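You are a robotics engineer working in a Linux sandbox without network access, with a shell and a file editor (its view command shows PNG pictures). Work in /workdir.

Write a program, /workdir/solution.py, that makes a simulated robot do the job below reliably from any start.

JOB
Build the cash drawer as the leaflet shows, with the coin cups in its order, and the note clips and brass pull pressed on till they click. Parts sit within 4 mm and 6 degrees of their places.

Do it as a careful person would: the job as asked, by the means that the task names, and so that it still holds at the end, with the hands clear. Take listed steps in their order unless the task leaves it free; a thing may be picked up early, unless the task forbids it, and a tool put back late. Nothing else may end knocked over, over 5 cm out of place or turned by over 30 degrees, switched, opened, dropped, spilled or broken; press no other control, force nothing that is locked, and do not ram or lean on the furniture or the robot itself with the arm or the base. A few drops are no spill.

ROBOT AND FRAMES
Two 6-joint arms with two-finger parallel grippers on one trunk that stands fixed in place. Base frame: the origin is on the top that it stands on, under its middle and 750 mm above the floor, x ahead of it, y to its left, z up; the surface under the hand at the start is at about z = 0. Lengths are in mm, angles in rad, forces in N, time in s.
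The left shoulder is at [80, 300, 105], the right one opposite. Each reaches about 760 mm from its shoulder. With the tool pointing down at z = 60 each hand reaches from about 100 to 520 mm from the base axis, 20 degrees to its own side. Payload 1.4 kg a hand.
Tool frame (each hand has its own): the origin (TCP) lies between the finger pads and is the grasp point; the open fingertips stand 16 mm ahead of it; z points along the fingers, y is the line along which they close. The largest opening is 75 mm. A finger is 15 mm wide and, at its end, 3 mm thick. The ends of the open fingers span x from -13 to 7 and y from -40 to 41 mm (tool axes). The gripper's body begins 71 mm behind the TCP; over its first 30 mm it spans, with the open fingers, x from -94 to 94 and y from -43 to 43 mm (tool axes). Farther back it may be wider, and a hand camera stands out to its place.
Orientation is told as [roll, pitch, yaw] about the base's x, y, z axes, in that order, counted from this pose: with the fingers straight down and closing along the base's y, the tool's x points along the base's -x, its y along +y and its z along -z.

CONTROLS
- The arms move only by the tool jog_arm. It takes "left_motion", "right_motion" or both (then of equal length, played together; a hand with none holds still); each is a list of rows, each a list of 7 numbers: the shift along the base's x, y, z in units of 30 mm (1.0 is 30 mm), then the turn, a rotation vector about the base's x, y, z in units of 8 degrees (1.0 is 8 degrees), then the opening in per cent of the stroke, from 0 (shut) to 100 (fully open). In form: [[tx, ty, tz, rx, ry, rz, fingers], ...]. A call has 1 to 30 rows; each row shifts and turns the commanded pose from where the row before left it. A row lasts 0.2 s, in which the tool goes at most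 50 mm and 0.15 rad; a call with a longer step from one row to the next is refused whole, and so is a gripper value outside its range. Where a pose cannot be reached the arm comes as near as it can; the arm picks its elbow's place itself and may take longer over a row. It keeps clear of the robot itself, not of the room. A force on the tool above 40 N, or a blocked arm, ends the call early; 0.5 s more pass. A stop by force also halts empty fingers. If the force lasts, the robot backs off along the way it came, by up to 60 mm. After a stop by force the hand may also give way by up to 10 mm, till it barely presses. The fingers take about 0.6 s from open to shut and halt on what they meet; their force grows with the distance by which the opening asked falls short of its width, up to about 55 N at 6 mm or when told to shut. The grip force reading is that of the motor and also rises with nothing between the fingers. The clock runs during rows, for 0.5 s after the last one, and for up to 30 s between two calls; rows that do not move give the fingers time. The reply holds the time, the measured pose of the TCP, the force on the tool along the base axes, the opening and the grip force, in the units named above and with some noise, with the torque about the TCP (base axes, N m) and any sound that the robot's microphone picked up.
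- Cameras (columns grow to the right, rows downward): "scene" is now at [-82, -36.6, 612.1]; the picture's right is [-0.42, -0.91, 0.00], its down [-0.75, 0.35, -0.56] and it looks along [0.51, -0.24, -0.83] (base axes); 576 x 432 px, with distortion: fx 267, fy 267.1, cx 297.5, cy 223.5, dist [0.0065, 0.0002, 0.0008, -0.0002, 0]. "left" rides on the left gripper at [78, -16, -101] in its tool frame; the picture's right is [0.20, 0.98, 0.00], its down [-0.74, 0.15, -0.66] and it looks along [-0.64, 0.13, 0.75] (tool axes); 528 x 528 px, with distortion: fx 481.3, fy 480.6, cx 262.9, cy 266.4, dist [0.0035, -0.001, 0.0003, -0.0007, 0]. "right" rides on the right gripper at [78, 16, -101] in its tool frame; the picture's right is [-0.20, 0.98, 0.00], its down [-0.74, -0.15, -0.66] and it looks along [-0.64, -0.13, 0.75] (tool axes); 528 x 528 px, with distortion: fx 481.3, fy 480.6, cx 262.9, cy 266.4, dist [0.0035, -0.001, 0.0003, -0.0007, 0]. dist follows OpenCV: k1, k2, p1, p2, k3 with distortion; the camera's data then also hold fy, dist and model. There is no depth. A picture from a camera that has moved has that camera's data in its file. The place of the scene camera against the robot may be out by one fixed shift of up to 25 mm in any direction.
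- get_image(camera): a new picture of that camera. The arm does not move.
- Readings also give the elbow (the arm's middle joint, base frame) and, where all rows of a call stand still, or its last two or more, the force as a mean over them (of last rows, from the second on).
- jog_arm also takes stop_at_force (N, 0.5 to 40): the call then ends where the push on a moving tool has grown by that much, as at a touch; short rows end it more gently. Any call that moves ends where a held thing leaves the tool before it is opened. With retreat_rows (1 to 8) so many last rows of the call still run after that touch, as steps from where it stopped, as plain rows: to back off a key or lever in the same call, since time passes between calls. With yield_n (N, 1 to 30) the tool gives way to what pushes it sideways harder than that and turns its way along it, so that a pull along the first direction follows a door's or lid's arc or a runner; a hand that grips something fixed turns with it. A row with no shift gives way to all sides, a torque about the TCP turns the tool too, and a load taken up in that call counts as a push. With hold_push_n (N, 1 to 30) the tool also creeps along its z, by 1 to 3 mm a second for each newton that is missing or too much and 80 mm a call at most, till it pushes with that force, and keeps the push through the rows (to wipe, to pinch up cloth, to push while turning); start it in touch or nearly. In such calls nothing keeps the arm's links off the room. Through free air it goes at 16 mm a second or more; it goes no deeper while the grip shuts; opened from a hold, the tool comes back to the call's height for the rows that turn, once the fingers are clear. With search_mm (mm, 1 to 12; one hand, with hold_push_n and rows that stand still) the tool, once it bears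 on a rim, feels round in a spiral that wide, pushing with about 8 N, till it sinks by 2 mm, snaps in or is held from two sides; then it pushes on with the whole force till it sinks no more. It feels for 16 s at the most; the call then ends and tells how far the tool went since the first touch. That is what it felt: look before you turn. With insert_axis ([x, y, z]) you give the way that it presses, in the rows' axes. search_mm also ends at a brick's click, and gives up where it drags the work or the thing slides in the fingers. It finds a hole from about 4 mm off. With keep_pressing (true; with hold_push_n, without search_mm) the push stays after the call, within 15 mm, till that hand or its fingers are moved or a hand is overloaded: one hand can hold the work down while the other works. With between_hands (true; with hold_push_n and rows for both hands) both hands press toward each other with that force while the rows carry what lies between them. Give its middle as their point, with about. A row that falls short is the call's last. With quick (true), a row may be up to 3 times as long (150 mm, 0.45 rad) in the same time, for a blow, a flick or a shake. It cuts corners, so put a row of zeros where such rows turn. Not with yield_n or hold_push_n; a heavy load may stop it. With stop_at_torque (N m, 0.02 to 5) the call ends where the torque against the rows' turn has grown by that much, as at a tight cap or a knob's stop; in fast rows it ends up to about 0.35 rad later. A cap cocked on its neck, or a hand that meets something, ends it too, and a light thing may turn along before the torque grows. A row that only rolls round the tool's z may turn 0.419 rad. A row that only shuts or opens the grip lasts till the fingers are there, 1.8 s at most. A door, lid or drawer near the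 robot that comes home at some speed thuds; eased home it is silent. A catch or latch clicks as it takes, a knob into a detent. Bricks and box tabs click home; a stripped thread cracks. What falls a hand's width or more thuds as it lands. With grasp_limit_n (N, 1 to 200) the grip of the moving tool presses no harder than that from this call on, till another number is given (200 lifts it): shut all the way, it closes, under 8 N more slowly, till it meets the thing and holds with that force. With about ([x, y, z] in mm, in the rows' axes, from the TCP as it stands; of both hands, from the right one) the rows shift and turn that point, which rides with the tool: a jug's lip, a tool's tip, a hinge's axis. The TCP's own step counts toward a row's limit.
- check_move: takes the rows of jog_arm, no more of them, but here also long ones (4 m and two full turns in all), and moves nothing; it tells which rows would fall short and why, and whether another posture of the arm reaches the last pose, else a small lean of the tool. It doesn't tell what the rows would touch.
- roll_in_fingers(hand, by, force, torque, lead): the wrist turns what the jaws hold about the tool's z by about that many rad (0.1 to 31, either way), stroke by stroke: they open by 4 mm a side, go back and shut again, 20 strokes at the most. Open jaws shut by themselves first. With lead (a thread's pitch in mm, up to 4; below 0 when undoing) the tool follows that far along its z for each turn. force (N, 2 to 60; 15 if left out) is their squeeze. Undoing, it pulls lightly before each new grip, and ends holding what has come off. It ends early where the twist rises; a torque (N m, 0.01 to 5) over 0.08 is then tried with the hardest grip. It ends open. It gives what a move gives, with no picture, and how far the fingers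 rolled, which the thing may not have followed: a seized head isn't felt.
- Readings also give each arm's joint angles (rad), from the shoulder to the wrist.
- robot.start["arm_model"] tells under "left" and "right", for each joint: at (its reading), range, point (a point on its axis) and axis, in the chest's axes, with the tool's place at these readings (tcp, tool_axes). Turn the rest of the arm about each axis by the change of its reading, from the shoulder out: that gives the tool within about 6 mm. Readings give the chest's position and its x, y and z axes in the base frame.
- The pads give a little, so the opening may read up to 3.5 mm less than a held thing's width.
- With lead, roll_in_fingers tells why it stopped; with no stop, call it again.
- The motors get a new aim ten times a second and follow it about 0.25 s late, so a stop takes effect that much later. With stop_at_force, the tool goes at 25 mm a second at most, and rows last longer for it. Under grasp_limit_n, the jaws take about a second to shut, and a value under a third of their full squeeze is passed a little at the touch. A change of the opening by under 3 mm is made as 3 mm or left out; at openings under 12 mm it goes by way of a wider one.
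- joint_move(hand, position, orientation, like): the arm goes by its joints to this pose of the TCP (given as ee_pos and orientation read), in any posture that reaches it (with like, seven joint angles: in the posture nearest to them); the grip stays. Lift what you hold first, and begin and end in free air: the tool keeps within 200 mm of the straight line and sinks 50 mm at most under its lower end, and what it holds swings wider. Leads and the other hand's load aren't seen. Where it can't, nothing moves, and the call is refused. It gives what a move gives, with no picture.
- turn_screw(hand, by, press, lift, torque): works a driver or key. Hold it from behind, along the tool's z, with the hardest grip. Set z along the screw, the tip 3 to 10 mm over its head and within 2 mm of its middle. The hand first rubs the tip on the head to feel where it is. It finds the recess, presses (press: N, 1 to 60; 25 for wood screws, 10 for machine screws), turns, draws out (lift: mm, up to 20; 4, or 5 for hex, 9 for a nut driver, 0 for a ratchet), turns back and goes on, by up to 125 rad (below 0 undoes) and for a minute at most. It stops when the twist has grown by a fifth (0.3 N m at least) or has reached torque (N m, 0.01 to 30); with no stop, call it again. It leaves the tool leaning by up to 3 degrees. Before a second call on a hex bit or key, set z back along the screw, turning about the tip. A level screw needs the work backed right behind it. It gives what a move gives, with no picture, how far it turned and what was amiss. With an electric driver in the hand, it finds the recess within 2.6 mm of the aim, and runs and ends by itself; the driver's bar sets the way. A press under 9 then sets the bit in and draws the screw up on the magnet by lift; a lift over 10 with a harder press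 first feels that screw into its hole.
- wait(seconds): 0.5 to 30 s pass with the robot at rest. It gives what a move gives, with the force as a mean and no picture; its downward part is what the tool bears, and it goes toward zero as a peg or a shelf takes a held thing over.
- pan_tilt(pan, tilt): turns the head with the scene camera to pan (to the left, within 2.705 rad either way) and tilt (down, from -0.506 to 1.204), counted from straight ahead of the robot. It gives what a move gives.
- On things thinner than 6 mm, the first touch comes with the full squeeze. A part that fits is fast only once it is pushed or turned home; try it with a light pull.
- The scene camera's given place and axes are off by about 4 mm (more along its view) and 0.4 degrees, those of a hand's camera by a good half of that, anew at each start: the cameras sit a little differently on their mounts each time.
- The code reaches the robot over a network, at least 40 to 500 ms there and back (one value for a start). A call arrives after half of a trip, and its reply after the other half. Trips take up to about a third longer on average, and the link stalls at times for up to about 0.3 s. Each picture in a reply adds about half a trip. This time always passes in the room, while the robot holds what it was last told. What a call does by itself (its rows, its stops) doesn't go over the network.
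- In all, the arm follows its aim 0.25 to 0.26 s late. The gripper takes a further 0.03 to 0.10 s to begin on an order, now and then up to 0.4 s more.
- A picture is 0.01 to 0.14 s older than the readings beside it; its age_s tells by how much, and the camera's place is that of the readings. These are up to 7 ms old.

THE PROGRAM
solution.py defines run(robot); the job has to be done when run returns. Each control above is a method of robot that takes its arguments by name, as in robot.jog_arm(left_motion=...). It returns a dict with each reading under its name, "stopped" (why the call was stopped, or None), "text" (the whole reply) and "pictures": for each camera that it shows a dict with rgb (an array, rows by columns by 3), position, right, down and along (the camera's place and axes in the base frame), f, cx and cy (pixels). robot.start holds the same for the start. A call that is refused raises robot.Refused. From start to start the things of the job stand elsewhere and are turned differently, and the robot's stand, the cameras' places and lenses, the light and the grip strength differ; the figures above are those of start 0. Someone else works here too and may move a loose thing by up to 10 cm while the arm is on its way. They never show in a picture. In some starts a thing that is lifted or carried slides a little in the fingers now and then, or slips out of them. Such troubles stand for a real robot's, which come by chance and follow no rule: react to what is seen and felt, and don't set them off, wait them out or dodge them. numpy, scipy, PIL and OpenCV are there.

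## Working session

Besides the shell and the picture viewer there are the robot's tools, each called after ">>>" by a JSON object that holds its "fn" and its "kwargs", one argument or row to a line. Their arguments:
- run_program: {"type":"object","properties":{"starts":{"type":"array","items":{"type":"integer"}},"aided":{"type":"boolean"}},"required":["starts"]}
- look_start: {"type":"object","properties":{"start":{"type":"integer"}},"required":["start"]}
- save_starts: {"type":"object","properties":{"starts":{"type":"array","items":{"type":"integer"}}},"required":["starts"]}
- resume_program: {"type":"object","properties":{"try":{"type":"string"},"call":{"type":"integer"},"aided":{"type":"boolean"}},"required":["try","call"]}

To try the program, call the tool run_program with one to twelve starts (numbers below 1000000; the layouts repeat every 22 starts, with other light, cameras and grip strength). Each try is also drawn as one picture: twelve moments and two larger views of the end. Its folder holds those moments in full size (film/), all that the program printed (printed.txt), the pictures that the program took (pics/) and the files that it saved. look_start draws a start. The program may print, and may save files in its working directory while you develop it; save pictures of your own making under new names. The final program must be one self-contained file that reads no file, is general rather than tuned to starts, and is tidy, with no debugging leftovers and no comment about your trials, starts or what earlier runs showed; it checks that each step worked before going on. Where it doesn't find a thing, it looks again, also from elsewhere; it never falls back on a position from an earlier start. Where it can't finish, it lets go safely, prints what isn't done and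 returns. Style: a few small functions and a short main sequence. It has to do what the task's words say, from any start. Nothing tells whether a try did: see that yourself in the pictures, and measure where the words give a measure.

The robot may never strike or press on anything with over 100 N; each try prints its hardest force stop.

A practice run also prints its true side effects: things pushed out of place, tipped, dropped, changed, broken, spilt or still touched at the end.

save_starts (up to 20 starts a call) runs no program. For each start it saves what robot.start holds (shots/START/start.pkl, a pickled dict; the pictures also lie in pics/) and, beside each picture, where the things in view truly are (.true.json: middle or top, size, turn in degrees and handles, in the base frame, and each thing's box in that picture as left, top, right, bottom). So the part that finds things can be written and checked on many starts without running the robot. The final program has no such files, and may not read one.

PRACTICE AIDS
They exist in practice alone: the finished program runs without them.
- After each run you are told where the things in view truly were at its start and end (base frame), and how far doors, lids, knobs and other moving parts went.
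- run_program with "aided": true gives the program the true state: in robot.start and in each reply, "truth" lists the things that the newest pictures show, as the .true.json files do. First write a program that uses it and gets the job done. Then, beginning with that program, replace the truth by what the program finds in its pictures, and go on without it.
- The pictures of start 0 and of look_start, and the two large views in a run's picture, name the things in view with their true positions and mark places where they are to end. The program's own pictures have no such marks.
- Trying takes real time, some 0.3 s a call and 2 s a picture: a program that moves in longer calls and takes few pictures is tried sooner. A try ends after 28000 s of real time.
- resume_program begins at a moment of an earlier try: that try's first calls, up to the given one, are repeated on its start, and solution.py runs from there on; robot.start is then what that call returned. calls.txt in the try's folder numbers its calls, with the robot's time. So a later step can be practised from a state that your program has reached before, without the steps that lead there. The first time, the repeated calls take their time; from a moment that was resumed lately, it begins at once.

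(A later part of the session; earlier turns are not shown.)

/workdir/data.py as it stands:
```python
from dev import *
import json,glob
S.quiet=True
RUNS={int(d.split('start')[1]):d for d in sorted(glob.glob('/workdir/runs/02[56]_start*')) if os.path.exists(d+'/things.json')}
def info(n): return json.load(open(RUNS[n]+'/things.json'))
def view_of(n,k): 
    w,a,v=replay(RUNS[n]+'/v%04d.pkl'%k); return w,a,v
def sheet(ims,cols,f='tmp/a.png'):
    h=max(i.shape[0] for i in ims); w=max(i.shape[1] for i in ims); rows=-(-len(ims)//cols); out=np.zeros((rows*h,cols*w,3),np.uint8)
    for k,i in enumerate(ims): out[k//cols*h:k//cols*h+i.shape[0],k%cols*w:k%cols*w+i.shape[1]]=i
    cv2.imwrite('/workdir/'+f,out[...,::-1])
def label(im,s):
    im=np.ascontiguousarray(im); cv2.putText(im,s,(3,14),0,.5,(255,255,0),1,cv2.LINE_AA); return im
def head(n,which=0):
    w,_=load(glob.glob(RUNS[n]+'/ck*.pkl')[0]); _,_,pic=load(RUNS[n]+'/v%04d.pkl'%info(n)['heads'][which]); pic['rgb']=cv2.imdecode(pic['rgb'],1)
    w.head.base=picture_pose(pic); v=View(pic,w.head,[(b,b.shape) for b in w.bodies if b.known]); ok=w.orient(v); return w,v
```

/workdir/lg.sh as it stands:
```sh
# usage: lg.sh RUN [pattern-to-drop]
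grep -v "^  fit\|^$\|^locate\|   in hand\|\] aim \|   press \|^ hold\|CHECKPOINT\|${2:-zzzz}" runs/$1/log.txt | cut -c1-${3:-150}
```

```bash
cd /workdir; sh lg.sh 029_start5 "LOCATED\|examine\|weigh" | tail -n +3| cut -c1-130; echo ======; sh lg.sh 029_start3 "LOCATED\|examine\|weigh" | tail -n +3 | head -50
```

```text
HAS MOVED yellow cup [87]
HAS MOVED note clip [87]
LEG back board  right grasp 23 tilt 0 skew 0 -> home tilt 0 0s
   blocked at 1.4 (0.3 0.8 0.4 | 0.42 -0.26 -0.05)
 PLACED [122] True False (0.6 0.5 0.1 | 0.03 0.36 -0.12) 1.3
HAS MOVED yellow cup [125]
HAS MOVED note clip [125]
LEG cross rail  right grasp 21 tilt 0 skew 0 -> home tilt 0 0s
   blocked at 2.7 (0.7 0.6 0.0 | -1.08 -0.04 0.03)
 PLACED [160] True False (0.3 0.5 -0.5 | -0.29 -0.02 -0.16) 1.5
HAS MOVED yellow cup [163]
HAS MOVED note clip [163]
LEG divider  right grasp 12 tilt 0 skew 0 -> home tilt 0 0s
   blocked at 2.2 (-0.7 0.1 1.3 | 0.07 -0.53 0.19)
 PLACED [203] True False (-0.1 -0.1 -0.4 | 0.22 0.08 0.18) 0.6
HAS MOVED yellow cup [206]
HAS MOVED note clip [206]
LEG divider  right grasp 12 tilt 1 skew 0 -> home tilt 0 0s
   blocked at 1.9 (0.3 0.7 1.0 | 0.07 -0.52 0.06)
 PLACED [241] True False (-0.1 0.9 -0.6 | 0.04 0.04 0.09) 1.2
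HAS MOVED yellow cup [244]
HAS MOVED note clip [244]
LEG oak front  right grasp 28 tilt 8 skew 0 -> home tilt 8 0s
   blocked at 56.8 (0.3 1.5 54.0 | 0.95 -0.82 0.24)
   blocked at 3.2 (0.0 0.0 1.5 | 0.62 -0.06 0.21)
 PLACED [290] True False (0.3 -0.1 0.6 | -0.06 0.31 -0.00) 0.9
LEAFLET ['white', 'yellow', 'red', 'green', 'blue', 'black'] [292]
HAS MOVED yellow cup [295]
HAS MOVED note clip [295]
LEG white cup  right grasp 5 tilt 8 skew 0 -> home tilt 8 0s
   blocked at 3.8 (0.1 -1.1 3.2 | -1.32 -0.12 0.76)
 PLACED [333] True False (-1.0 -0.8 4.2 | -0.56 0.22 0.35) 4.6
HAS MOVED yellow cup [336]
HAS MOVED note clip [336]
LEG white cup  right grasp 23 tilt 31 skew 0 -> home tilt 32 0s
   blocked at 1.8 (1.0 1.2 1.3 | 0.89 0.43 -0.22)
 PLACED [374] True False (-0.6 0.1 3.1 | 0.10 0.99 -0.37) 3.6
HAS MOVED yellow cup [377]
HAS MOVED note clip [377]
LEG yellow cup  right grasp 7 tilt 1 skew 0 -> home tilt 0 0s
   blocked at -0.8 (-0.4 -0.5 -1.1 | 0.25 0.52 -0.10)
 PLACED [416] True False (-0.0 -0.2 -1.0 | 0.52 0.03 -0.01) 1.4
HAS MOVED note clip [419]
LEG red cup  right grasp 7 tilt 1 skew 0 -> home tilt 0 0s
   blocked at -0.7 (0.7 0.1 -1.1 | 0.63 0.38 -0.39)
 PLACED [456] True False (0.7 0.2 -1.6 | 0.61 0.06 -0.09) 2.0
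HAS MOVED note clip [459]
LEG green cup  right grasp 6 tilt 0 skew 0 -> home tilt 0 0s
   blocked at -0.7 (1.0 1.1 -1.3 | 1.40 -0.15 -0.14)
 PLACED [494] True False (0.8 0.4 -1.7 | 0.26 0.02 0.21) 2.0
HAS MOVED note clip [497]
LEG blue cup  right grasp 0 tilt 24 skew 0 -> home tilt 24 0s
   blocked at -0.4 (1.0 -0.2 -0.5 | 0.02 -0.16 -0.43)
 PLACED [534] True False (0.6 -0.2 -1.0 | -0.25 0.13 -0.02) 1.3
HAS MOVED note clip [537]
LEG black cup  right grasp 6 tilt 0 skew 0 -> home tilt 0 0s
   blocked at 50.0 (0.2 -0.7 49.8 | -0.34 -0.14 -0.09)
   blocked at -1.3 (0.7 0.7 -1.5 | -0.50 -0.21 -0.08)
 PLACED [578] True False (0.7 0.7 -2.8 | -0.10 0.35 0.00) 3.2
HAS MOVED note clip [581]
LEG note clip  right grasp 0 tilt 41 skew 0 -> home tilt 40 1s
   blocked at 0.8 (2.0 0.1 0.7 | -0.00 -0.61 0.10)
   [617] heard: snap
 PLACED [623] True True (0.4 0.3 -0.6 | -0.04 0.06 -0.13) 0.8
HAS MOVED note clip [626]
LEG note clip  left grasp 35 tilt 45 skew 8 -> home tilt 45 1s
   blocked at 1.3 (0.5 -1.7 1.1 | -0.94 -0.01 -0.11)
 PLACED [656] True False (-0.1 -0.3 1.2 | 0.47 -0.80 -0.27) 1.5
PRESS_ON [656]
   [672] heard: snap
HAS MOVED note clip [679]
LEG note clip  left grasp 6 tilt 16 skew 0 -> (260.0 45.0 10.0 | -0.00 25.70 -43.21) 3s
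LEG note clip  right grasp 6 tilt 10 skew 0 -> home tilt 16 0s
   blocked at 9.6 (-1.0 -0.9 9.5 | -0.22 -0.79 -0.23)
   blocked at 0.3 (1.5 -0.2 0.2 | -0.19 -0.49 -0.02)
   [733] heard: snap
   [735] heard: pop
   [736] heard: snap
 PLACED [739] True True (0.6 -0.1 -1.1 | 0.05 0.15 -0.31) 1.3
LEG brass pull  right grasp 18 tilt 16 skew 0 -> home tilt 16 1s
   blocked at 17.8 (0.1 0.1 17.2 | 0.86 -1.31 -0.38)
   blocked at 3.6 (-0.5 0.4 3.2 | 0.89 -0.12 -0.08)
   [776] heard: snap
 PLACED [782] True True (-1.1 0.2 1.4 | -0.02 -0.33 0.04) 1.9
The cash drawer is built.
END t=1858 calls=783 real=1945 cpu=211
======
 NOT CONFIRMED brass pull [78]
LEG back board  right grasp 9 tilt 16 skew 0 -> home tilt 16 0s
   blocked at 1.4 (0.4 -0.1 0.7 | 0.24 -0.49 -0.16)
 PLACED [125] True False (0.9 -0.2 0.9 | 0.16 0.15 -0.14) 1.9
LEG cross rail  right grasp 14 tilt 8 skew 0 -> home tilt 8 0s
   blocked at 40.7 (-0.4 -0.9 26.2 | -5.97 0.04 0.29)
   blocked at 40.7 (-0.8 -0.2 26.4 | -5.84 -0.17 0.45)
   blocked at 42.2 (-0.9 -0.4 27.4 | -6.09 -0.13 0.29)
   blocked at 44.7 (0.1 0.2 36.8 | -3.22 -0.11 -0.52)
   blocked at 50.2 (-1.0 -2.9 26.0 | -9.90 0.17 -0.24)
   blocked at 49.0 (0.4 -2.8 38.1 | -4.47 -0.58 -0.49)
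   blocked at 24.1 (0.1 1.0 23.7 | -0.15 -0.55 0.33)
   blocked at 24.9 (0.1 0.1 24.6 | -0.09 -0.36 0.20)
   blocked at 25.5 (0.0 0.1 25.1 | 0.15 -0.53 0.14)
   blocked at 26.0 (0.0 -0.2 25.5 | 0.19 -0.47 0.12)
   blocked at 24.9 (0.1 -0.5 24.2 | -0.28 0.04 -0.02)
   blocked at 25.8 (-0.1 -0.5 25.2 | 0.26 0.01 0.02)
   blocked at 25.4 (0.0 -0.7 24.9 | -0.16 -0.83 -0.00)
   blocked at 25.0 (0.0 -0.3 25.0 | -0.00 -0.65 -0.05)
   blocked at 25.1 (0.2 -1.1 24.8 | -0.13 0.11 -0.03)
   blocked at 25.1 (0.2 -1.3 24.2 | -0.36 0.24 -0.13)
   blocked at 25.8 (-0.2 -1.6 25.4 | 0.13 -0.70 -0.17)
   blocked at 26.0 (0.2 -1.5 25.5 | 0.20 -0.24 -0.02)
   blocked at 24.5 (0.2 -0.6 24.1 | -0.15 0.21 -0.13)
   blocked at 25.5 (0.4 -1.4 25.2 | 0.13 0.47 -0.00)
   blocked at 28.1 (0.2 -1.8 26.3 | 0.74 -0.74 -0.04)
   blocked at 24.8 (0.2 -1.3 23.8 | -0.41 -0.68 -0.11)
   blocked at 24.9 (0.1 -1.4 24.5 | -0.16 -0.66 -0.19)
   blocked at 26.4 (0.1 -1.5 25.7 | 0.28 -1.02 -0.16)
   blocked at 25.2 (0.4 -1.9 25.1 | -0.03 -0.82 -0.09)
   blocked at 25.5 (0.2 -0.8 25.2 | 0.10 -0.62 -0.23)
   blocked at 25.1 (0.4 -1.3 24.4 | -0.29 -0.29 -0.19)
   blocked at 25.8 (0.1 -2.4 25.5 | 0.10 -0.61 -0.26)
   blocked at 25.1 (0.0 -2.5 24.4 | -0.24 -0.80 -0.29)
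   blocked at 25.4 (0.1 -2.2 25.2 | 0.10 -0.09 -0.25)
   blocked at 24.9 (0.2 -2.2 24.3 | -0.26 0.46 -0.23)
   blocked at 25.2 (-0.1 -2.5 25.0 | -0.06 -0.95 -0.30)
   blocked at 28.5 (-0.1 -2.2 26.7 | 0.75 0.08 -0.21)
   blocked at 25.0 (0.0 -0.3 24.4 | -0.24 -0.16 -0.35)
   blocked at 24.8 (0.0 -2.0 23.4 | -0.58 0.15 -0.29)
   blocked at 24.9 (-0.2 -0.1 24.0 | -0.37 -0.12 -0.39)
   blocked at 25.0 (-0.0 -1.9 23.7 | -0.52 -0.03 -0.37)
   blocked at 24.5 (-0.1 -0.5 23.0 | -0.60 0.07 -0.33)
   blocked at 24.5 (-0.3 -1.1 23.3 | -0.50 0.13 -0.42)
   blocked at 24.8 (-0.1 -0.8 24.2 | -0.25 -0.75 -0.39)
   blocked at 24.9 (-0.1 -0.5 23.3 | -0.64 -0.52 -0.43)
   blocked at 24.9 (-0.3 -1.5 23.9 | -0.39 0.14 -0.45)
   blocked at 24.3 (-0.3 -0.2 22.6 | -0.72 0.04 -0.46)
   blocked at 24.7 (-0.2 -0.2 24.0 | -0.28 -0.71 -0.44)
   blocked at 24.3 (-0.4 -0.9 24.2 | 0.04 -0.41 -0.45)
```

View /workdir/runs/029_start5/film.png

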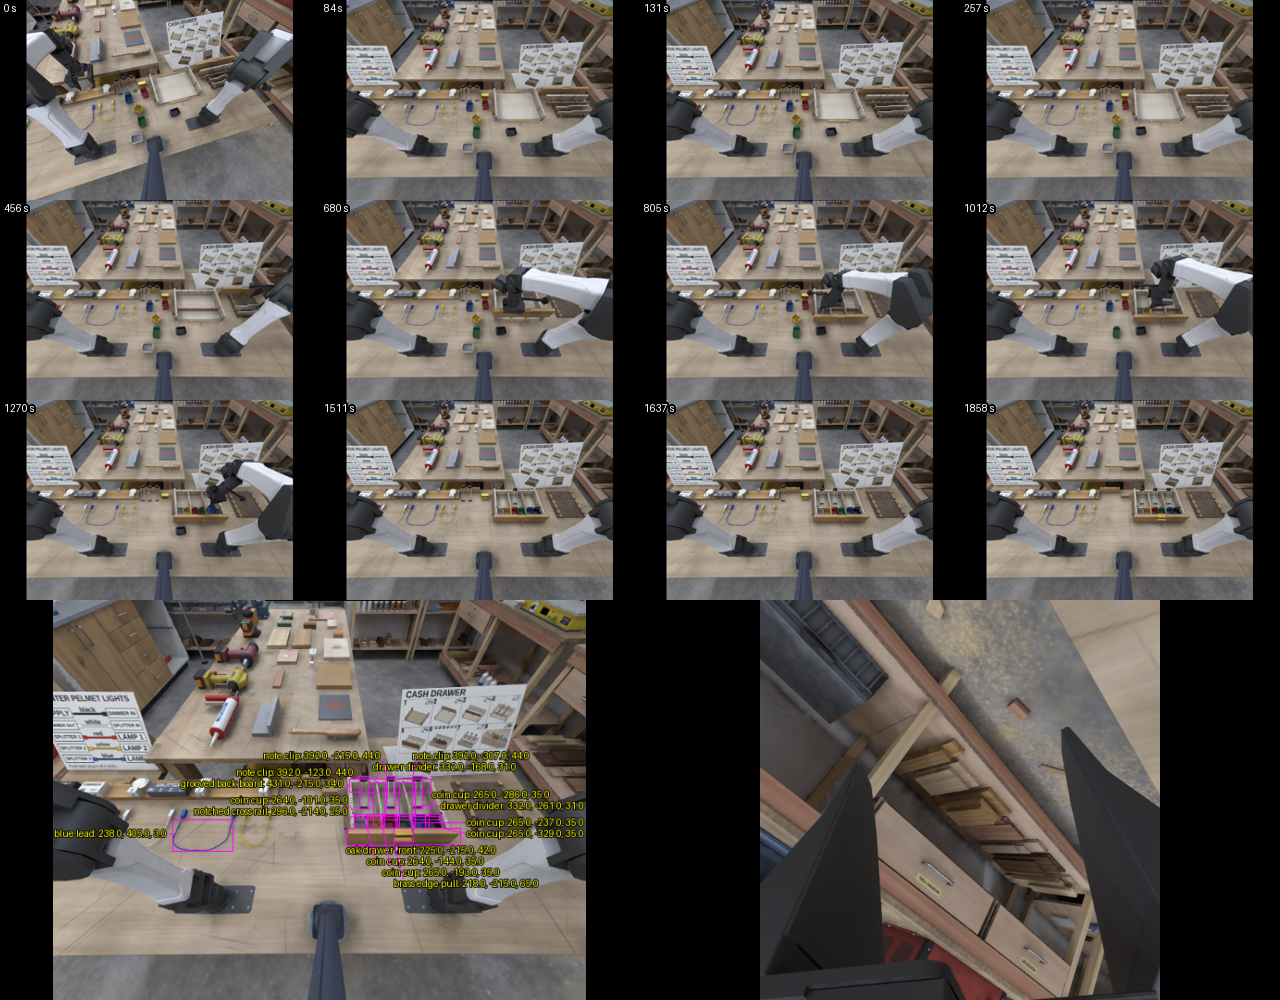

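```bash
cd /workdir && grep -n "LEG cross rail" -A52 runs/029_start3/log.txt | grep -v "fit .*cam 0.[0-4]mm.*rail\|fit.* cross r [0-9./ ]*$" | head -44 | cut -d- -f2- | cut -c1-175; sh lg.sh 029_start3 "LOCATED\|examine\|weigh\|blocked" | tail -n +7 | head -24; grep -B3 -A6 "heard: pop" runs/029_start5/log.txt | cut -c1-140
```

```text
> home tilt 8 0s
  fit 131 cam 0.4mm 0.15deg 0.4s jig 0.85/33, case 0.80/4, rack 0.74/73, divider 0.84/73, divider 0.76/54, oak fro 0.67/44
  fit 133 cam 0.4mm 0.15deg 0.2s jig 0.77/38, case 0.85/4, rack 0.74/69, divider 0.51/82, divider 0.77/49, oak fro 0.62/20
 hold [137] width 5.1 (0.3 0.5 1.5 | -0.17 -0.18 0.24)
  fit 139 cam 1.0mm 0.22deg 0.4s jig 0.69/12, case 0.70/26, rack 0.68/59, divider 0.25/92, divider 0.69/60, oak fro 0.70/26, green c 0.64/2, yellow  0.27/1, brass p 0.69/11
  fit 139 cam 0.0mm 0.00deg 0.1s cross r 0.76/67 d0.8/0.6
   in hand [139] (-0.8 -0.1 -1.0 | -0.18 -0.35 -0.11) off (50.3 -344.9 24.4 | 0.45 0.77 -0.20)
  fit 142 cam 2.2mm 0.87deg 0.4s jig 0.82/18, case 0.81/84, clip ho 0.26/3, back bo 0.82/42, green c 0.73/33, blue cu 0.55/2, yellow  0.45/11, brass p 0.75/36
  fit 142 cam 0.0mm 0.00deg 0.1s cross r 0.79/67 d0.6/2.1
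   in hand [142] (-1.0 -0.1 -1.0 | -0.31 -2.37 -0.29) off (-3.0 0.6 66.2 | 1.12 0.39 0.54)
  fit 144 cam 0.4mm 0.16deg 0.2s jig 0.85/18, case 0.78/86, back bo 0.80/53, green c 0.73/37, blue cu 0.57/1, yellow  0.30/3, brass p 0.78/31
   in hand [144] (-1.2 -0.1 -0.7 | -0.31 -2.05 -0.26) off (0.9 1.5 60.9 | 0.15 -0.28 0.01)
  [148] aim -0.5 0.3 45 (-2.2 -0.6 45.3 | -0.38 0.10 0.17) F 5 6 3
  [149] aim 0.9 0.4 35 (-1.5 -1.0 38.8 | -0.26 0.20 0.17) F -0 2 5
  [150] aim 0.9 0.6 28 (-1.0 -1.1 34.2 | -0.23 0.09 0.03) F -1 0 5
  [151] aim 0.6 0.6 24 (-1.2 -1.5 28.7 | -0.10 0.02 0.13) F -0 1 5
  [152] aim 0.7 0.9 18 (-1.5 -1.4 24.6 | -0.31 0.02 0.11) F -1 1 8
  [153] aim 0.9 0.8 14 (-1.8 -1.3 24.5 | -0.30 0.09 -0.00) F 1 1 9
  fit 155 cam 0.9mm 0.17deg 0.4s jig 0.81/23, case 0.75/83, back bo 0.78/28, green c 0.63/27, brass p 0.78/20
  fit 155 cam 0.0mm 0.00deg 0.1s cross r 0.70/69 d2.4/5.6
   in hand [155] (-3.3 -0.1 -2.5 | -0.44 3.49 -0.54) off (-0.4 -0.9 26.2 | -5.97 0.04 0.29)
   blocked at 40.7 (-0.4 -0.9 26.2 | -5.97 0.04 0.29)
  [156] aim -0.0 -0.0 46 (0.1 1.3 42.1 | -0.28 0.54 0.16) F 4 6 2
  [158] aim -0.1 0.5 29 (-0.6 -0.1 32.5 | -0.10 -0.14 0.24) F 1 1 4
  [159] aim 0.4 0.1 22 (-0.9 -0.3 26.1 | 0.16 -0.26 0.23) F 1 1 7
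  [160] aim 0.5 0.2 16 (-0.5 -0.3 26.2 | 0.17 -0.36 0.09) F -0 1 9
  fit 162 cam 0.6mm 0.23deg 0.4s jig 0.85/22, case 0.75/89, back bo 0.77/29, green c 0.76/25, brass p 0.77/23
  fit 162 cam 0.0mm 0.00deg 0.1s cross r 0.62/72 d1.1/5.9
   in hand [162] (-4.6 -0.1 -3.2 | -0.67 9.40 -0.72) off (-0.8 -0.2 26.4 | -5.84 -0.17 0.45)
   blocked at 40.7 (-0.8 -0.2 26.4 | -5.84 -0.17 0.45)
  [163] aim -0.0 0.0 46 (-0.5 -0.4 42.3 | -0.41 0.17 0.44) F 5 5 0
  [165] aim 0.2 -0.1 29 (-0.4 -0.5 33.8 | 0.29 -0.26 0.11) F -0 3 5
  [166] aim 0.2 0.3 24 (-0.6 -0.3 28.5 | 0.08 -0.20 0.16) F -0 1 6
  [167] aim 0.4 0.2 18 (-0.7 -0.4 27.0 | 0.08 -0.26 0.20) F 0 1 10
  fit 169 cam 0.6mm 0.22deg 0.4s jig 0.81/21, case 0.77/88, back bo 0.85/27, green c 0.82/29, yellow  0.77/1, brass p 0.75/26
  fit 169 cam 0.0mm 0.00deg 0.1s cross r 0.50/76 d1.0/6.1
   in hand [169] (-6.0 -0.1 -3.7 | -0.80 15.52 -0.71) off (-0.9 -0.4 27.4 | -6.09 -0.13 0.29)
   blocked at 42.2 (-0.9 -0.4 27.4 | -6.09 -0.13 0.29)
  [170] aim 0.0 0.0 47 (-1.1 -0.2 43.8 | -0.26 0.26 0.25) F 3 4 -0
  [172] aim 0.5 0.2 30 (0.1 -1.1 38.1 | -0.00 -0.25 -0.38) F 0 -0 7
  [173] aim -0.0 0.7 27 (-0.5 -0.8 37.7 | -0.02 -0.16 -0.11) F 0 0 9
  fit 175 cam 0.8mm 0.17deg 0.4s jig 0.79/19, case 0.79/92, clip ho 0.46/2, back bo 0.83/31, green c 0.83/33, yellow  0.55/8, brass p 0.78/27
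  fit 175 cam 0.0mm 0.00deg 0.1s cross r 0.63/76 d1.8/3.2
   in hand [175] (-7.8 -0.2 -2.6 | -0.91 18.70 -0.49) off (0.1 0.2 36.8 | -3.22 -0.11 -0.52)
cross rail: it does not go in
RECOVER [880] [('left', 75.0, False), ('right', 5.1, True)]
LEG cross rail  right grasp 14 tilt 9 skew 0 -> home tilt 8 0s
cross rail: the fingers shut to 0.0 mm
RECOVER [914] [('left', 75.0, False), ('right', 0.0, False)]
LEG cross rail  left grasp 21 tilt 15 skew 0 -> home tilt 0 0s
cross rail: the fingers shut to 0.0 mm
RECOVER [933] [('left', 0.0, False), ('right', 74.7, False)]
 NOT CONFIRMED cross rail [941]
FOLLOW FAILED from [ 1.63 -0.38  2.18  1.49  2.09  1.6 ] to [ 1.07 -0.55  2.14  1.35  1.73  2.03] at [ 1.05 -0.56  2.14  1.35  1.72  1.89] cmd [ 1.07 
TRAVEL FAILED the right arm was held back [954] right [ 1.05 -0.56  2.14  1.35  1.72  1.89] (122.7 -102.7 159.2 | 159.16 1.41 128.53) -> [ 1.07 -0.55 
Traceback (most recent call last):
  File "/workdir/dev.py", line 187, in main
    sol.run(robot)
    ~~~~~~~^^^^^^^
  File "/workdir/sol.py", line 1746, in run
    install(world, world.boards)
    ~~~~~~~^^^^^^^^^^^^^^^^^^^^^
  File "/workdir/sol.py", line 1735, in install
    advance(world, part)
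    ~~~~~~~^^^^^^^^^^^^^
  File "/workdir/dev.py", line 111, in g
    out=f(*a,**k)
  File "/workdir/sol.py", line 1716, in advance
   press [732] 16 (0.4 0.3 -0.8 | -0.04 0.57 0.09) F [-3.6  0.  13.7]
CHECKPOINT FITTED note clip 739 t=1764
  fit 742 cam 0.0mm 0.00deg 0.2s jig 0.79/9, case 0.81/23, rack 0.75/36, clip ho 0.84/16, back bo 0.81/12, cross r 0.81/1, divider 0.80/5, d
```

```bash
cd /workdir && grep "blocked at" -B1 runs/029_start3/log.txt | grep "in hand" | awk 'NR%9==1' | cut -c1-130; grep "\] aim" runs/029_start3/log.txt | sed -n '60,72p' | cut -c1-100; python - <<'E'
from data import *
fs=sorted(glob.glob('runs/029_start3/o*.jpg')); n=[int(f[-8:-4]) for f in fs]
pick=[fs[np.abs(np.array(n)-k).argmin()] for k in (144,155,215)]
sheet([label(cv2.imread(f)[...,::-1],f[-8:]) for f in pick]+[cv2.resize(cv2.imread(sorted(glob.glob('runs/029_start3/film/*'))[6])[100:300,200:450,::-1],(528,422))],2)
E
```

```text
   in hand [120] (0.4 -0.0 -0.2 | 0.04 -0.07 0.18) off (0.4 -0.1 0.7 | 0.24 -0.49 -0.16)
   in hand [204] (-5.7 -0.2 -4.4 | -0.52 34.30 0.02) off (0.0 0.1 25.1 | 0.15 -0.53 0.14)
   in hand [243] (-4.8 -0.2 -4.9 | 0.23 34.61 0.50) off (0.2 -1.5 25.5 | 0.20 -0.24 -0.02)
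   in hand [296] (-3.9 -0.1 -5.4 | 0.52 34.82 0.22) off (0.4 -1.3 24.4 | -0.29 -0.29 -0.19)
   in hand [351] (-3.7 -0.1 -5.6 | 0.68 34.82 0.37) off (-0.2 -0.1 24.0 | -0.37 -0.12 -0.39)
   in hand [405] (-3.6 -0.1 -5.7 | 0.69 34.72 0.30) off (-0.4 -0.9 24.2 | 0.04 -0.41 -0.45)
   in hand [459] (-3.7 -0.1 -5.6 | 0.79 34.56 0.54) off (-0.5 0.3 23.7 | -0.03 -0.09 -0.39)
   in hand [514] (-3.7 -0.0 -5.6 | 0.83 34.59 0.58) off (0.3 -1.9 24.7 | 0.07 0.29 -0.04)
   in hand [566] (-3.4 -0.0 -5.7 | 0.67 34.62 0.22) off (0.2 -0.7 23.1 | -0.43 0.14 -0.16)
   in hand [617] (-3.5 -0.0 -5.7 | 0.70 34.59 0.34) off (0.2 -1.3 24.1 | 0.10 -0.58 -0.32)
   in hand [677] (-3.3 -0.0 -6.0 | 0.83 34.62 0.35) off (0.7 -2.1 23.8 | 0.05 0.04 -0.17)
   in hand [723] (-3.4 -0.0 -5.8 | 0.74 34.55 0.31) off (0.9 -2.2 24.5 | 0.20 -0.38 0.00)
   in hand [776] (-3.1 -0.0 -6.0 | 0.71 34.59 0.14) off (0.4 -1.8 23.2 | -0.07 -0.09 -0.19)
   in hand [830] (-3.2 -0.0 -6.0 | 0.61 34.48 0.10) off (0.7 0.2 22.4 | -0.29 0.09 -0.10)
  [246] aim 0.3 2.4 10 (0.1 -0.3 24.1 | -0.15 0.32 -0.17) F 2 2 17
  [249] aim 2.2 -0.0 30 (0.2 -1.2 27.6 | 0.17 0.68 0.25) F -1 1 -5
  [252] aim 3.1 0.6 9 (0.5 -1.0 25.6 | 0.10 0.43 0.00) F -3 -2 15
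  [255] aim -2.2 -1.1 31 (-0.8 -1.0 30.0 | 0.52 -0.09 0.19) F 2 1 -3
  [258] aim -2.8 -1.4 10 (0.0 -1.4 25.8 | 0.51 -0.65 -0.16) F 3 2 16
  [261] aim -2.2 1.1 33 (-0.8 -0.6 33.7 | 0.23 0.00 0.07) F -3 -1 -2
  [264] aim -2.8 1.7 12 (-0.4 -0.8 24.3 | -0.13 -0.50 -0.09) F 2 1 14
  [265] aim -3.1 2.0 14 (-0.8 -0.6 24.3 | -0.12 -0.46 -0.05) F 2 0 13
  [268] aim -2.2 1.1 30 (-0.5 -0.9 30.2 | 0.17 -0.59 -0.07) F 0 1 -5
  [271] aim -2.9 1.7 13 (-0.6 -0.3 24.5 | -0.18 -0.56 -0.05) F 3 1 13
  [274] aim -3.3 1.1 30 (-1.2 -0.6 30.4 | 0.02 -0.42 0.05) F -0 1 -5
  [277] aim -4.2 1.6 12 (-0.7 -0.4 25.5 | 0.27 -0.91 -0.09) F 2 0 13
  [280] aim -2.2 0.0 31 (-0.2 -0.3 31.7 | 0.24 -0.28 0.10) F -4 0 -3
```

View /workdir/tmp/a.png

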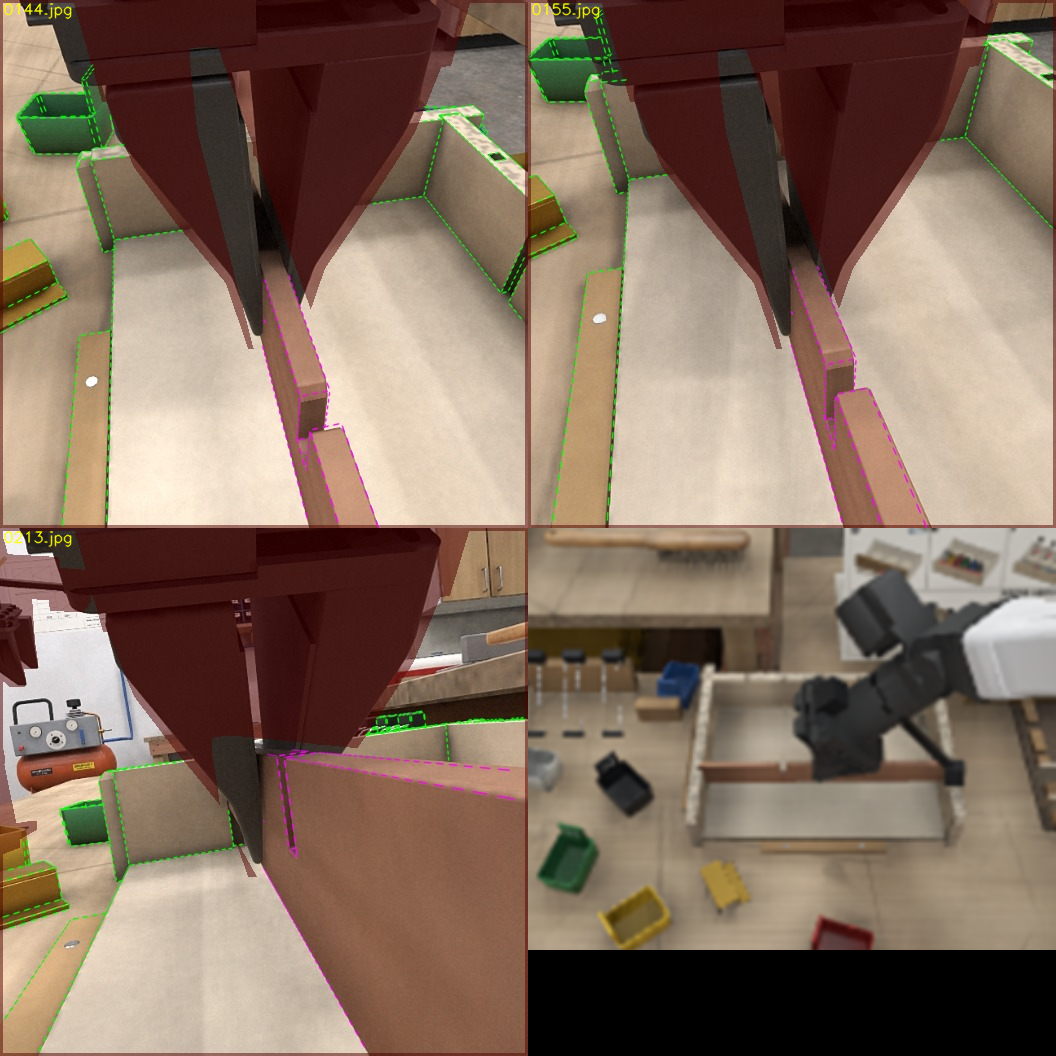

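```bash
cd /workdir && ls && wc -l src/*.py && cat solution.py && cat build.py && cat dev.py
```

```text
__pycache__
ba.py
bfit.py
build.py
data.py
dev.py
ex.py
fake.py
geo.py
kin.py
lag.py
lg.sh
mfit.py
mont.py
old
ortho.py
ov.py
pics
runs
rv.py
shots
sol.py
solution.py
src
start0
sub.py
t1.py
t2.py
t3.py
t4.py
t5.py
t6.py
t7.py
t8.py
t9.py
tmp
vis.py
why.py
x1.py
x2.py
x3.py
x4.py
x5.py
x6.py
x7.py
x8.py
  134 src/a_geometry.py
  129 src/b_parts.py
  291 src/c_arm.py
  254 src/d_vision.py
  186 src/e_world.py
  313 src/f_finding.py
  138 src/g_planning.py
  211 src/h_handling.py
   99 src/i_main.py
 1755 total
import sys; sys.path.insert(0,'/workdir')
from dev import main as run
import glob,sys
src=''.join(open(f).read() for f in sorted(glob.glob('/workdir/src/*.py')))
open('/workdir/sol.py','w').write(src)
if len(sys.argv)>1: open('/workdir/solution.py','w').write(src)
"""development wrapper: logging, checkpoints, truth"""
import os
os.environ.setdefault('OPENBLAS_NUM_THREADS','1')
import sys,pickle,time,io,copy,numpy as np,cv2
import sol
from sol import *
np.set_printoptions(precision=2,suppress=True,linewidth=200)
REG={id(v):k for k,v in vars(sol).items() if k.isupper() and isinstance(v,(SimpleNamespace,Shape))}
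REG.update({id(g):'%s.grasps[%d]'%(k,i) for k,v in vars(sol).items() if k.isupper() and hasattr(v,'grasps') for i,g in enumerate(v.grasps)})
REG.update({id(v.shape):k+'.shape' for k,v in vars(sol).items() if k.isupper() and hasattr(v,'grasps')})
class Proxy:
    def __init__(s,robot,n=0): s._r=robot; s.start=robot.start; s.Refused=robot.Refused; s.n=n; s.truth=robot.start.get('truth'); s.t=0; s.pic=None
    def __getattr__(s,k):
        f=getattr(s._r,k)
        def g(**kw):
            r=f(**kw); s.n+=1
            if isinstance(r,dict):
                if r.get('truth'): s.truth=r['truth']
                s.t=r.get('time_s',s.t)
                if k=='get_image': s.pic=r['pictures'][kw['camera']]; s.picn=s.n; s.cam=kw['camera']
                elif k=='jog_arm':
                    extra=[l for l in r['text'].split('\n') if l and not l.startswith(('left_','right_','left j','right j','chest','head','time_s'))]
                    if extra: print('   [%d] %s'%(s.n,' / '.join(extra)[:300]))
            return r
        return g
class P(pickle.Pickler):
    def persistent_id(s,o):
        if isinstance(o,Proxy): return 'robot'
        return REG.get(id(o))
def dump(o,f):
    with open(f,'wb') as h: P(h).dump(o)
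def load(f,robot=None):
    class U(pickle.Unpickler):
        def persistent_load(s,k): return robot if k=='robot' else eval(k,vars(sol))
    return U(open(f,'rb')).load()
def overlay(view,bodies=None,scale=1):
    im=cv2.resize(view.rgb,None,fx=scale,fy=scale,interpolation=cv2.INTER_CUBIC)
    m=cv2.resize(view.open,None,fx=scale,fy=scale,interpolation=cv2.INTER_NEAREST)==0; im[m]=im[m]//2+[40,0,0]
    bodies=bodies or [n for n,_ in view.scene if isinstance(n,Body) and n.known]
    if bodies:
        o=view.outline(bodies,piece=8)
        for uv,t,w,b in zip(o.pixels,o.along,o.weight,o.body):
            p,q=[tuple(np.round(((uv+k*t*.55+.5)*scale-.5)*16).astype(int)) for k in(-1,1)]
            cv2.line(im,p,q,(0,255,0) if bodies[b].sure else (255,0,255),1,cv2.LINE_AA,4)
    return im if view.size[0]!=view.size[1] else im[::-1,::-1]
S=SimpleNamespace(world=None,quiet=False)
_fit,_snap=sol.fit,World.snap
def snap(self,arm=None):
    v=_snap(self,arm); r=self.robot
    if isinstance(r,Proxy):
        pic=dict(r.pic); pic['rgb']=cv2.imencode('.png',pic['rgb'])[1]; v.n=r.n
        dump((self,arm,pic),'v%04d.pkl'%r.n)
    return v
def fit(view,bodies,*a,**k):
    t=time.time(); before=view.camera.pose; loc={b:b.local for b in bodies}; out=_fit(view,bodies,*a,**k)
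    d=to_twist(inv(before)@view.camera.pose); n=getattr(view,'n',0)
    def moved(b):
        e=to_twist(inv(loc[b])@b.local); return '' if norm(e[:3])<.5 and norm(e[3:])<.01 else ' d%.1f/%.1f'%(norm(e[:3]),np.degrees(norm(e[3:])))
    if not S.quiet: print('  fit %d cam %.1fmm %.2fdeg %.1fs '%(n,norm(d[:3]),np.degrees(norm(d[3:])),time.time()-t)+', '.join('%s %.2f/%d%s'%(b.name[:7],s,w,moved(b)) for b,(s,w) in out.items() if w>1))
    if n and S.quiet!=2: cv2.imwrite('o%04d.jpg'%n,overlay(view)[...,::-1],[1,92])
    return out
sol.fit=fit; World.snap=snap
def replay(f):
    """world and view as they were when the picture was taken"""
    class R:
        def get_image(s,camera): return {'pictures':{camera:pic}}
    w,arm,pic=load(f,R()); pic['rgb']=cv2.imdecode(pic['rgb'],1)
    return w,arm,_snap(w,arm)
def checkpoint(w,tag,extra=None):
    dump((w,extra),'ck%04d.pkl'%w.robot.n); print('CHECKPOINT',tag,w.robot.n,'t=%.0f'%w.robot.t)
def resume(robot,run,n):
    w,e=load('/workdir/runs/%s/ck%04d.pkl'%(run,n),Proxy(robot,n)); S.world=w
    return w,e
def show(T):
    return '(%.1f %.1f %.1f | %.2f %.2f %.2f)'%(*T[:3,3],*Rotation.from_matrix(T[:3,:3]).as_euler('xyz',degrees=True))
def calib(a):
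    x=a.kalman.x; print(' ',a.side,'b',x[a.shift],'d',np.degrees(x[a.offset]),'k',x[a.scale]*100,'mount',x[a.camera.slots]*[1,1,1,57,57,57])
def truth_pose(t):
    T=pose(*t['centre'],yaw=t['yaw']+90); n=t['name']
    if 'cup' in n: return T@pose(z=-27)
    if 'clip' in n: return T@pose(39,0,17.5)
    if 'pull' in n: return T@pose(6.2,0,7)
    if 'divider' in n: return T@pose(yaw=-90)
    return T
def seed(w,things):
    """places from the truth"""
    by=lambda k:[t for t in things if k in t['name']]
    d=min(by('divider'),key=lambda t:t['centre'][0])['centre']; cx,cy=d[0]+69,d[1]+345
    w.jig.lay(pose(cx,cy),[.01,.01,.01,0,0,0]); w.case.lay(pose(cx,cy),[.1,.1,.01,0,0,.02],w.jig); w.rack.lay(pose(cx+21,cy-345),[3,3,.01,0,0,.5]); w.holder.lay(pose(cx+127,cy+315),[3,3,.01,0,0,.5])
    w.leaflet.lay(pose(cx+180,cy-240),[1,1,0,0,0,1])
    for b,t in zip(w.boards,by('back')+by('rail')+by('divider')+by('front')):
        b.lay(truth_pose(t),[.7,2,.1,.1,1,.3],w.rack if abs(t['centre'][1]-cy+345)<10 and t['centre'][0]>cx-100 else None)
    for b,t in list(zip(w.cups,by('cup')))+list(zip(w.clips,by('clip')))+list(zip([w.pull],by('pull'))):
        T=truth_pose(t)
        if b.kind is CLIP and t['centre'][2]<16: T=pose(*t['centre'],yaw=t['yaw']+90)@pose(roll=90)@pose(39,0,17.5)
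        b.lay(T,[4,4,.3,.3,.3,4])
    for b in w.bodies: b.sure=b.known

LOG=[]
_follow=Arm.follow
def follow(a,way,speed=40,force=np.zeros(3),still=1,free=False):
    q0=a.q
    try: out=_follow(a,way,speed,force,still,free)
    except Trouble: print('FOLLOW FAILED from',q0,'to',way[-1],'at',a.q,'cmd',a.command,show(a.pose)); raise
    return out
Arm.follow=follow
def wrap(name,before=None,after=None):
    f=getattr(sol,name)
    def g(*a,**k):
        if before: before(*a,**k)
        out=f(*a,**k)
        if after: after(out,*a,**k)
        return out
    setattr(sol,name,g); globals()[name]=g
def off(w,p): return show(inv(w.case.pose@p.goal)@p.pose) if p.goal is not None else ''
def at(w): return '[%d]'%w.robot.n if isinstance(w.robot,Proxy) else ''
def timed(name,say):
    f=getattr(sol,name)
    def g(*a,**k):
        t=time.time(); out=f(*a,**k); print(say(out,*a,**k),'%.0fs'%(time.time()-t)); return out
    setattr(sol,name,g); globals()[name]=g
def tilt(T): return np.degrees(np.arccos(np.clip(-T[2,2],-1,1)))
timed('next_leg',lambda l,w,p,aside=False:'LEG %s %s %s grasp %d tilt %.0f skew %d -> %s'%(p.name,'ASIDE'*aside,l.arm.side,[g is l.grasp for g in p.kind.grasps].index(True),tilt(p.pose@l.grasp.pose),[s is l.skew for s in SKEWS].index(True),'home tilt %.0f'%tilt(w.case.pose@p.goal@l.grasp.pose) if l.place is None else show(l.place)))
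wrap('look_at_load',None,lambda o,w,a:print('   in hand',at(w),show(a.load.local@a.grasp.pose),'off',off(w,a.load)))
wrap('hold',lambda a,p,g:print(' hold',at(a),'width',a.width,show(inv(p.pose@g.pose)@a.pose)))
wrap('blocked_height',None,lambda o,w,a:print('   blocked at %.1f'%o,off(w,a.load)))
wrap('calibrate',None,lambda o,w,a:calib(a))
wrap('locate',lambda w,p:print('locate',p.name,at(w)),lambda o,w,p:print('LOCATED',p.name,at(w),show(p.pose)))
wrap('confirm',None,lambda o,w,p:o or print(' NOT CONFIRMED',p.name,at(w)))
wrap('examine',lambda w,p,x:print(' examine',x,at(w)))
wrap('recover',lambda w,p:(print('RECOVER',at(w),[(a.side,a.width,bool(a.load)) for a in w.arms]),dump((w,None),'tr%04d.pkl'%w.robot.n)))
wrap('press_on',lambda w,p:print('PRESS_ON',at(w)))
wrap('read_leaflet',None,lambda o,w:print('LEAFLET',[c.colour for c in w.cups],at(w)))
wrap('has_moved',None,lambda o,w,v,p:o and print('HAS MOVED',p.name,at(w)))
wrap('get_ready',None,lambda o,w:checkpoint(w,'ready'))
wrap('advance',None,lambda o,w,p:p.fitted and checkpoint(w,'FITTED '+p.name))
wrap('fit_in',lambda w,a:setattr(S,'p',a.load),lambda o,w,a:print(' PLACED',at(w),S.p.sure,S.p.clicked,off(w,S.p),'%.1f'%norm(astray(w,S.p)).max()))
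_wp=sol.weigh_poses
def weigh_poses(w,v,p,*a):
    q=S.quiet; S.quiet=2
    try: tr=_wp(w,v,p,*a)
    finally: S.quiet=q
    if tr and not q:
        second=max([x.score for x in tr if apart(p,x.pose,tr[0].pose)>10],default=0)
        print('  weigh %d %.2f/%d score %d rival %d'%(getattr(v,'n',0),tr[0].share,tr[0].weight,tr[0].score,second),show(tr[0].pose),'' if looks_right(w,v,p,tr[0].pose) else 'COLOUR')
    return tr
sol.weigh_poses=weigh_poses
_tp=sol.try_pose
def try_pose(*a,**k):
    q=S.quiet; S.quiet=2
    try: return _tp(*a,**k)
    finally: S.quiet=q
sol.try_pose=try_pose
_line=Arm.line
def line(a,T,speed=20,**k):
    out=_line(a,T,speed,**k); c=sys._getframe(1).f_code.co_name
    if c in('peck',) and S.world:
        w=S.world; p=a.load; print('  %s aim %.1f %.1f %.0f'%(at(a),*(inv(w.case.pose@p.goal)@T@p.local)[:3,3]),off(w,p),'F %.0f %.0f %.0f'%tuple(a.force))
    return out
Arm.line=line
_push=Arm.push
def push(a,force=0):
    _push(a,force)
    if force: print('   press',at(a),force,off(S.world,a.load) if a.load else show(a.pose),'F',a.force)
Arm.push=push
_travel=World.travel
def travel(w,a,goal,**k):
    try: return _travel(w,a,goal,**k)
    except Trouble as e:
        print('TRAVEL FAILED',e,at(w),a.side,a.q,show(a.pose),'->',goal,show(a.forward(goal)),'room',w.room(a,np.array([a.q,goal])))
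        if isinstance(w.robot,Proxy): dump((w,a,goal),'travel%d.pkl'%w.robot.n)
        raise
World.travel=travel
_init=World.__init__
def init(w,r): _init(w,r); S.world=w
World.__init__=init
def main(robot):
    import traceback
    out=sys.stdout; sys.stdout=open('log.txt','w',buffering=1); t0=time.time()
    try:
        if os.path.exists('/workdir/from.txt'):
            r,f=open('/workdir/from.txt').read().split(); robot=Proxy(robot,int(f[2:])); w,_=load('/workdir/runs/%s/%s.pkl'%(r,f),robot); S.world=w
            sol.World=lambda r:w; sol.get_ready=lambda w:0
            if f[:2]=='tr': recover(w,[p for p in w.parts if not p.fitted][0])
            if w.cups[0].goal is not None: sol.read_leaflet=lambda w:0
        else: robot=Proxy(robot)
        sol.run(robot)
    except Exception: traceback.print_exc(file=sys.stdout)
    print('END t=%.0f calls=%d real=%.0f cpu=%.0f'%(robot.t,robot.n,time.time()-t0,time.process_time()))
    sys.stdout=out; print(''.join(open('log.txt').readlines()[-2:]))
```

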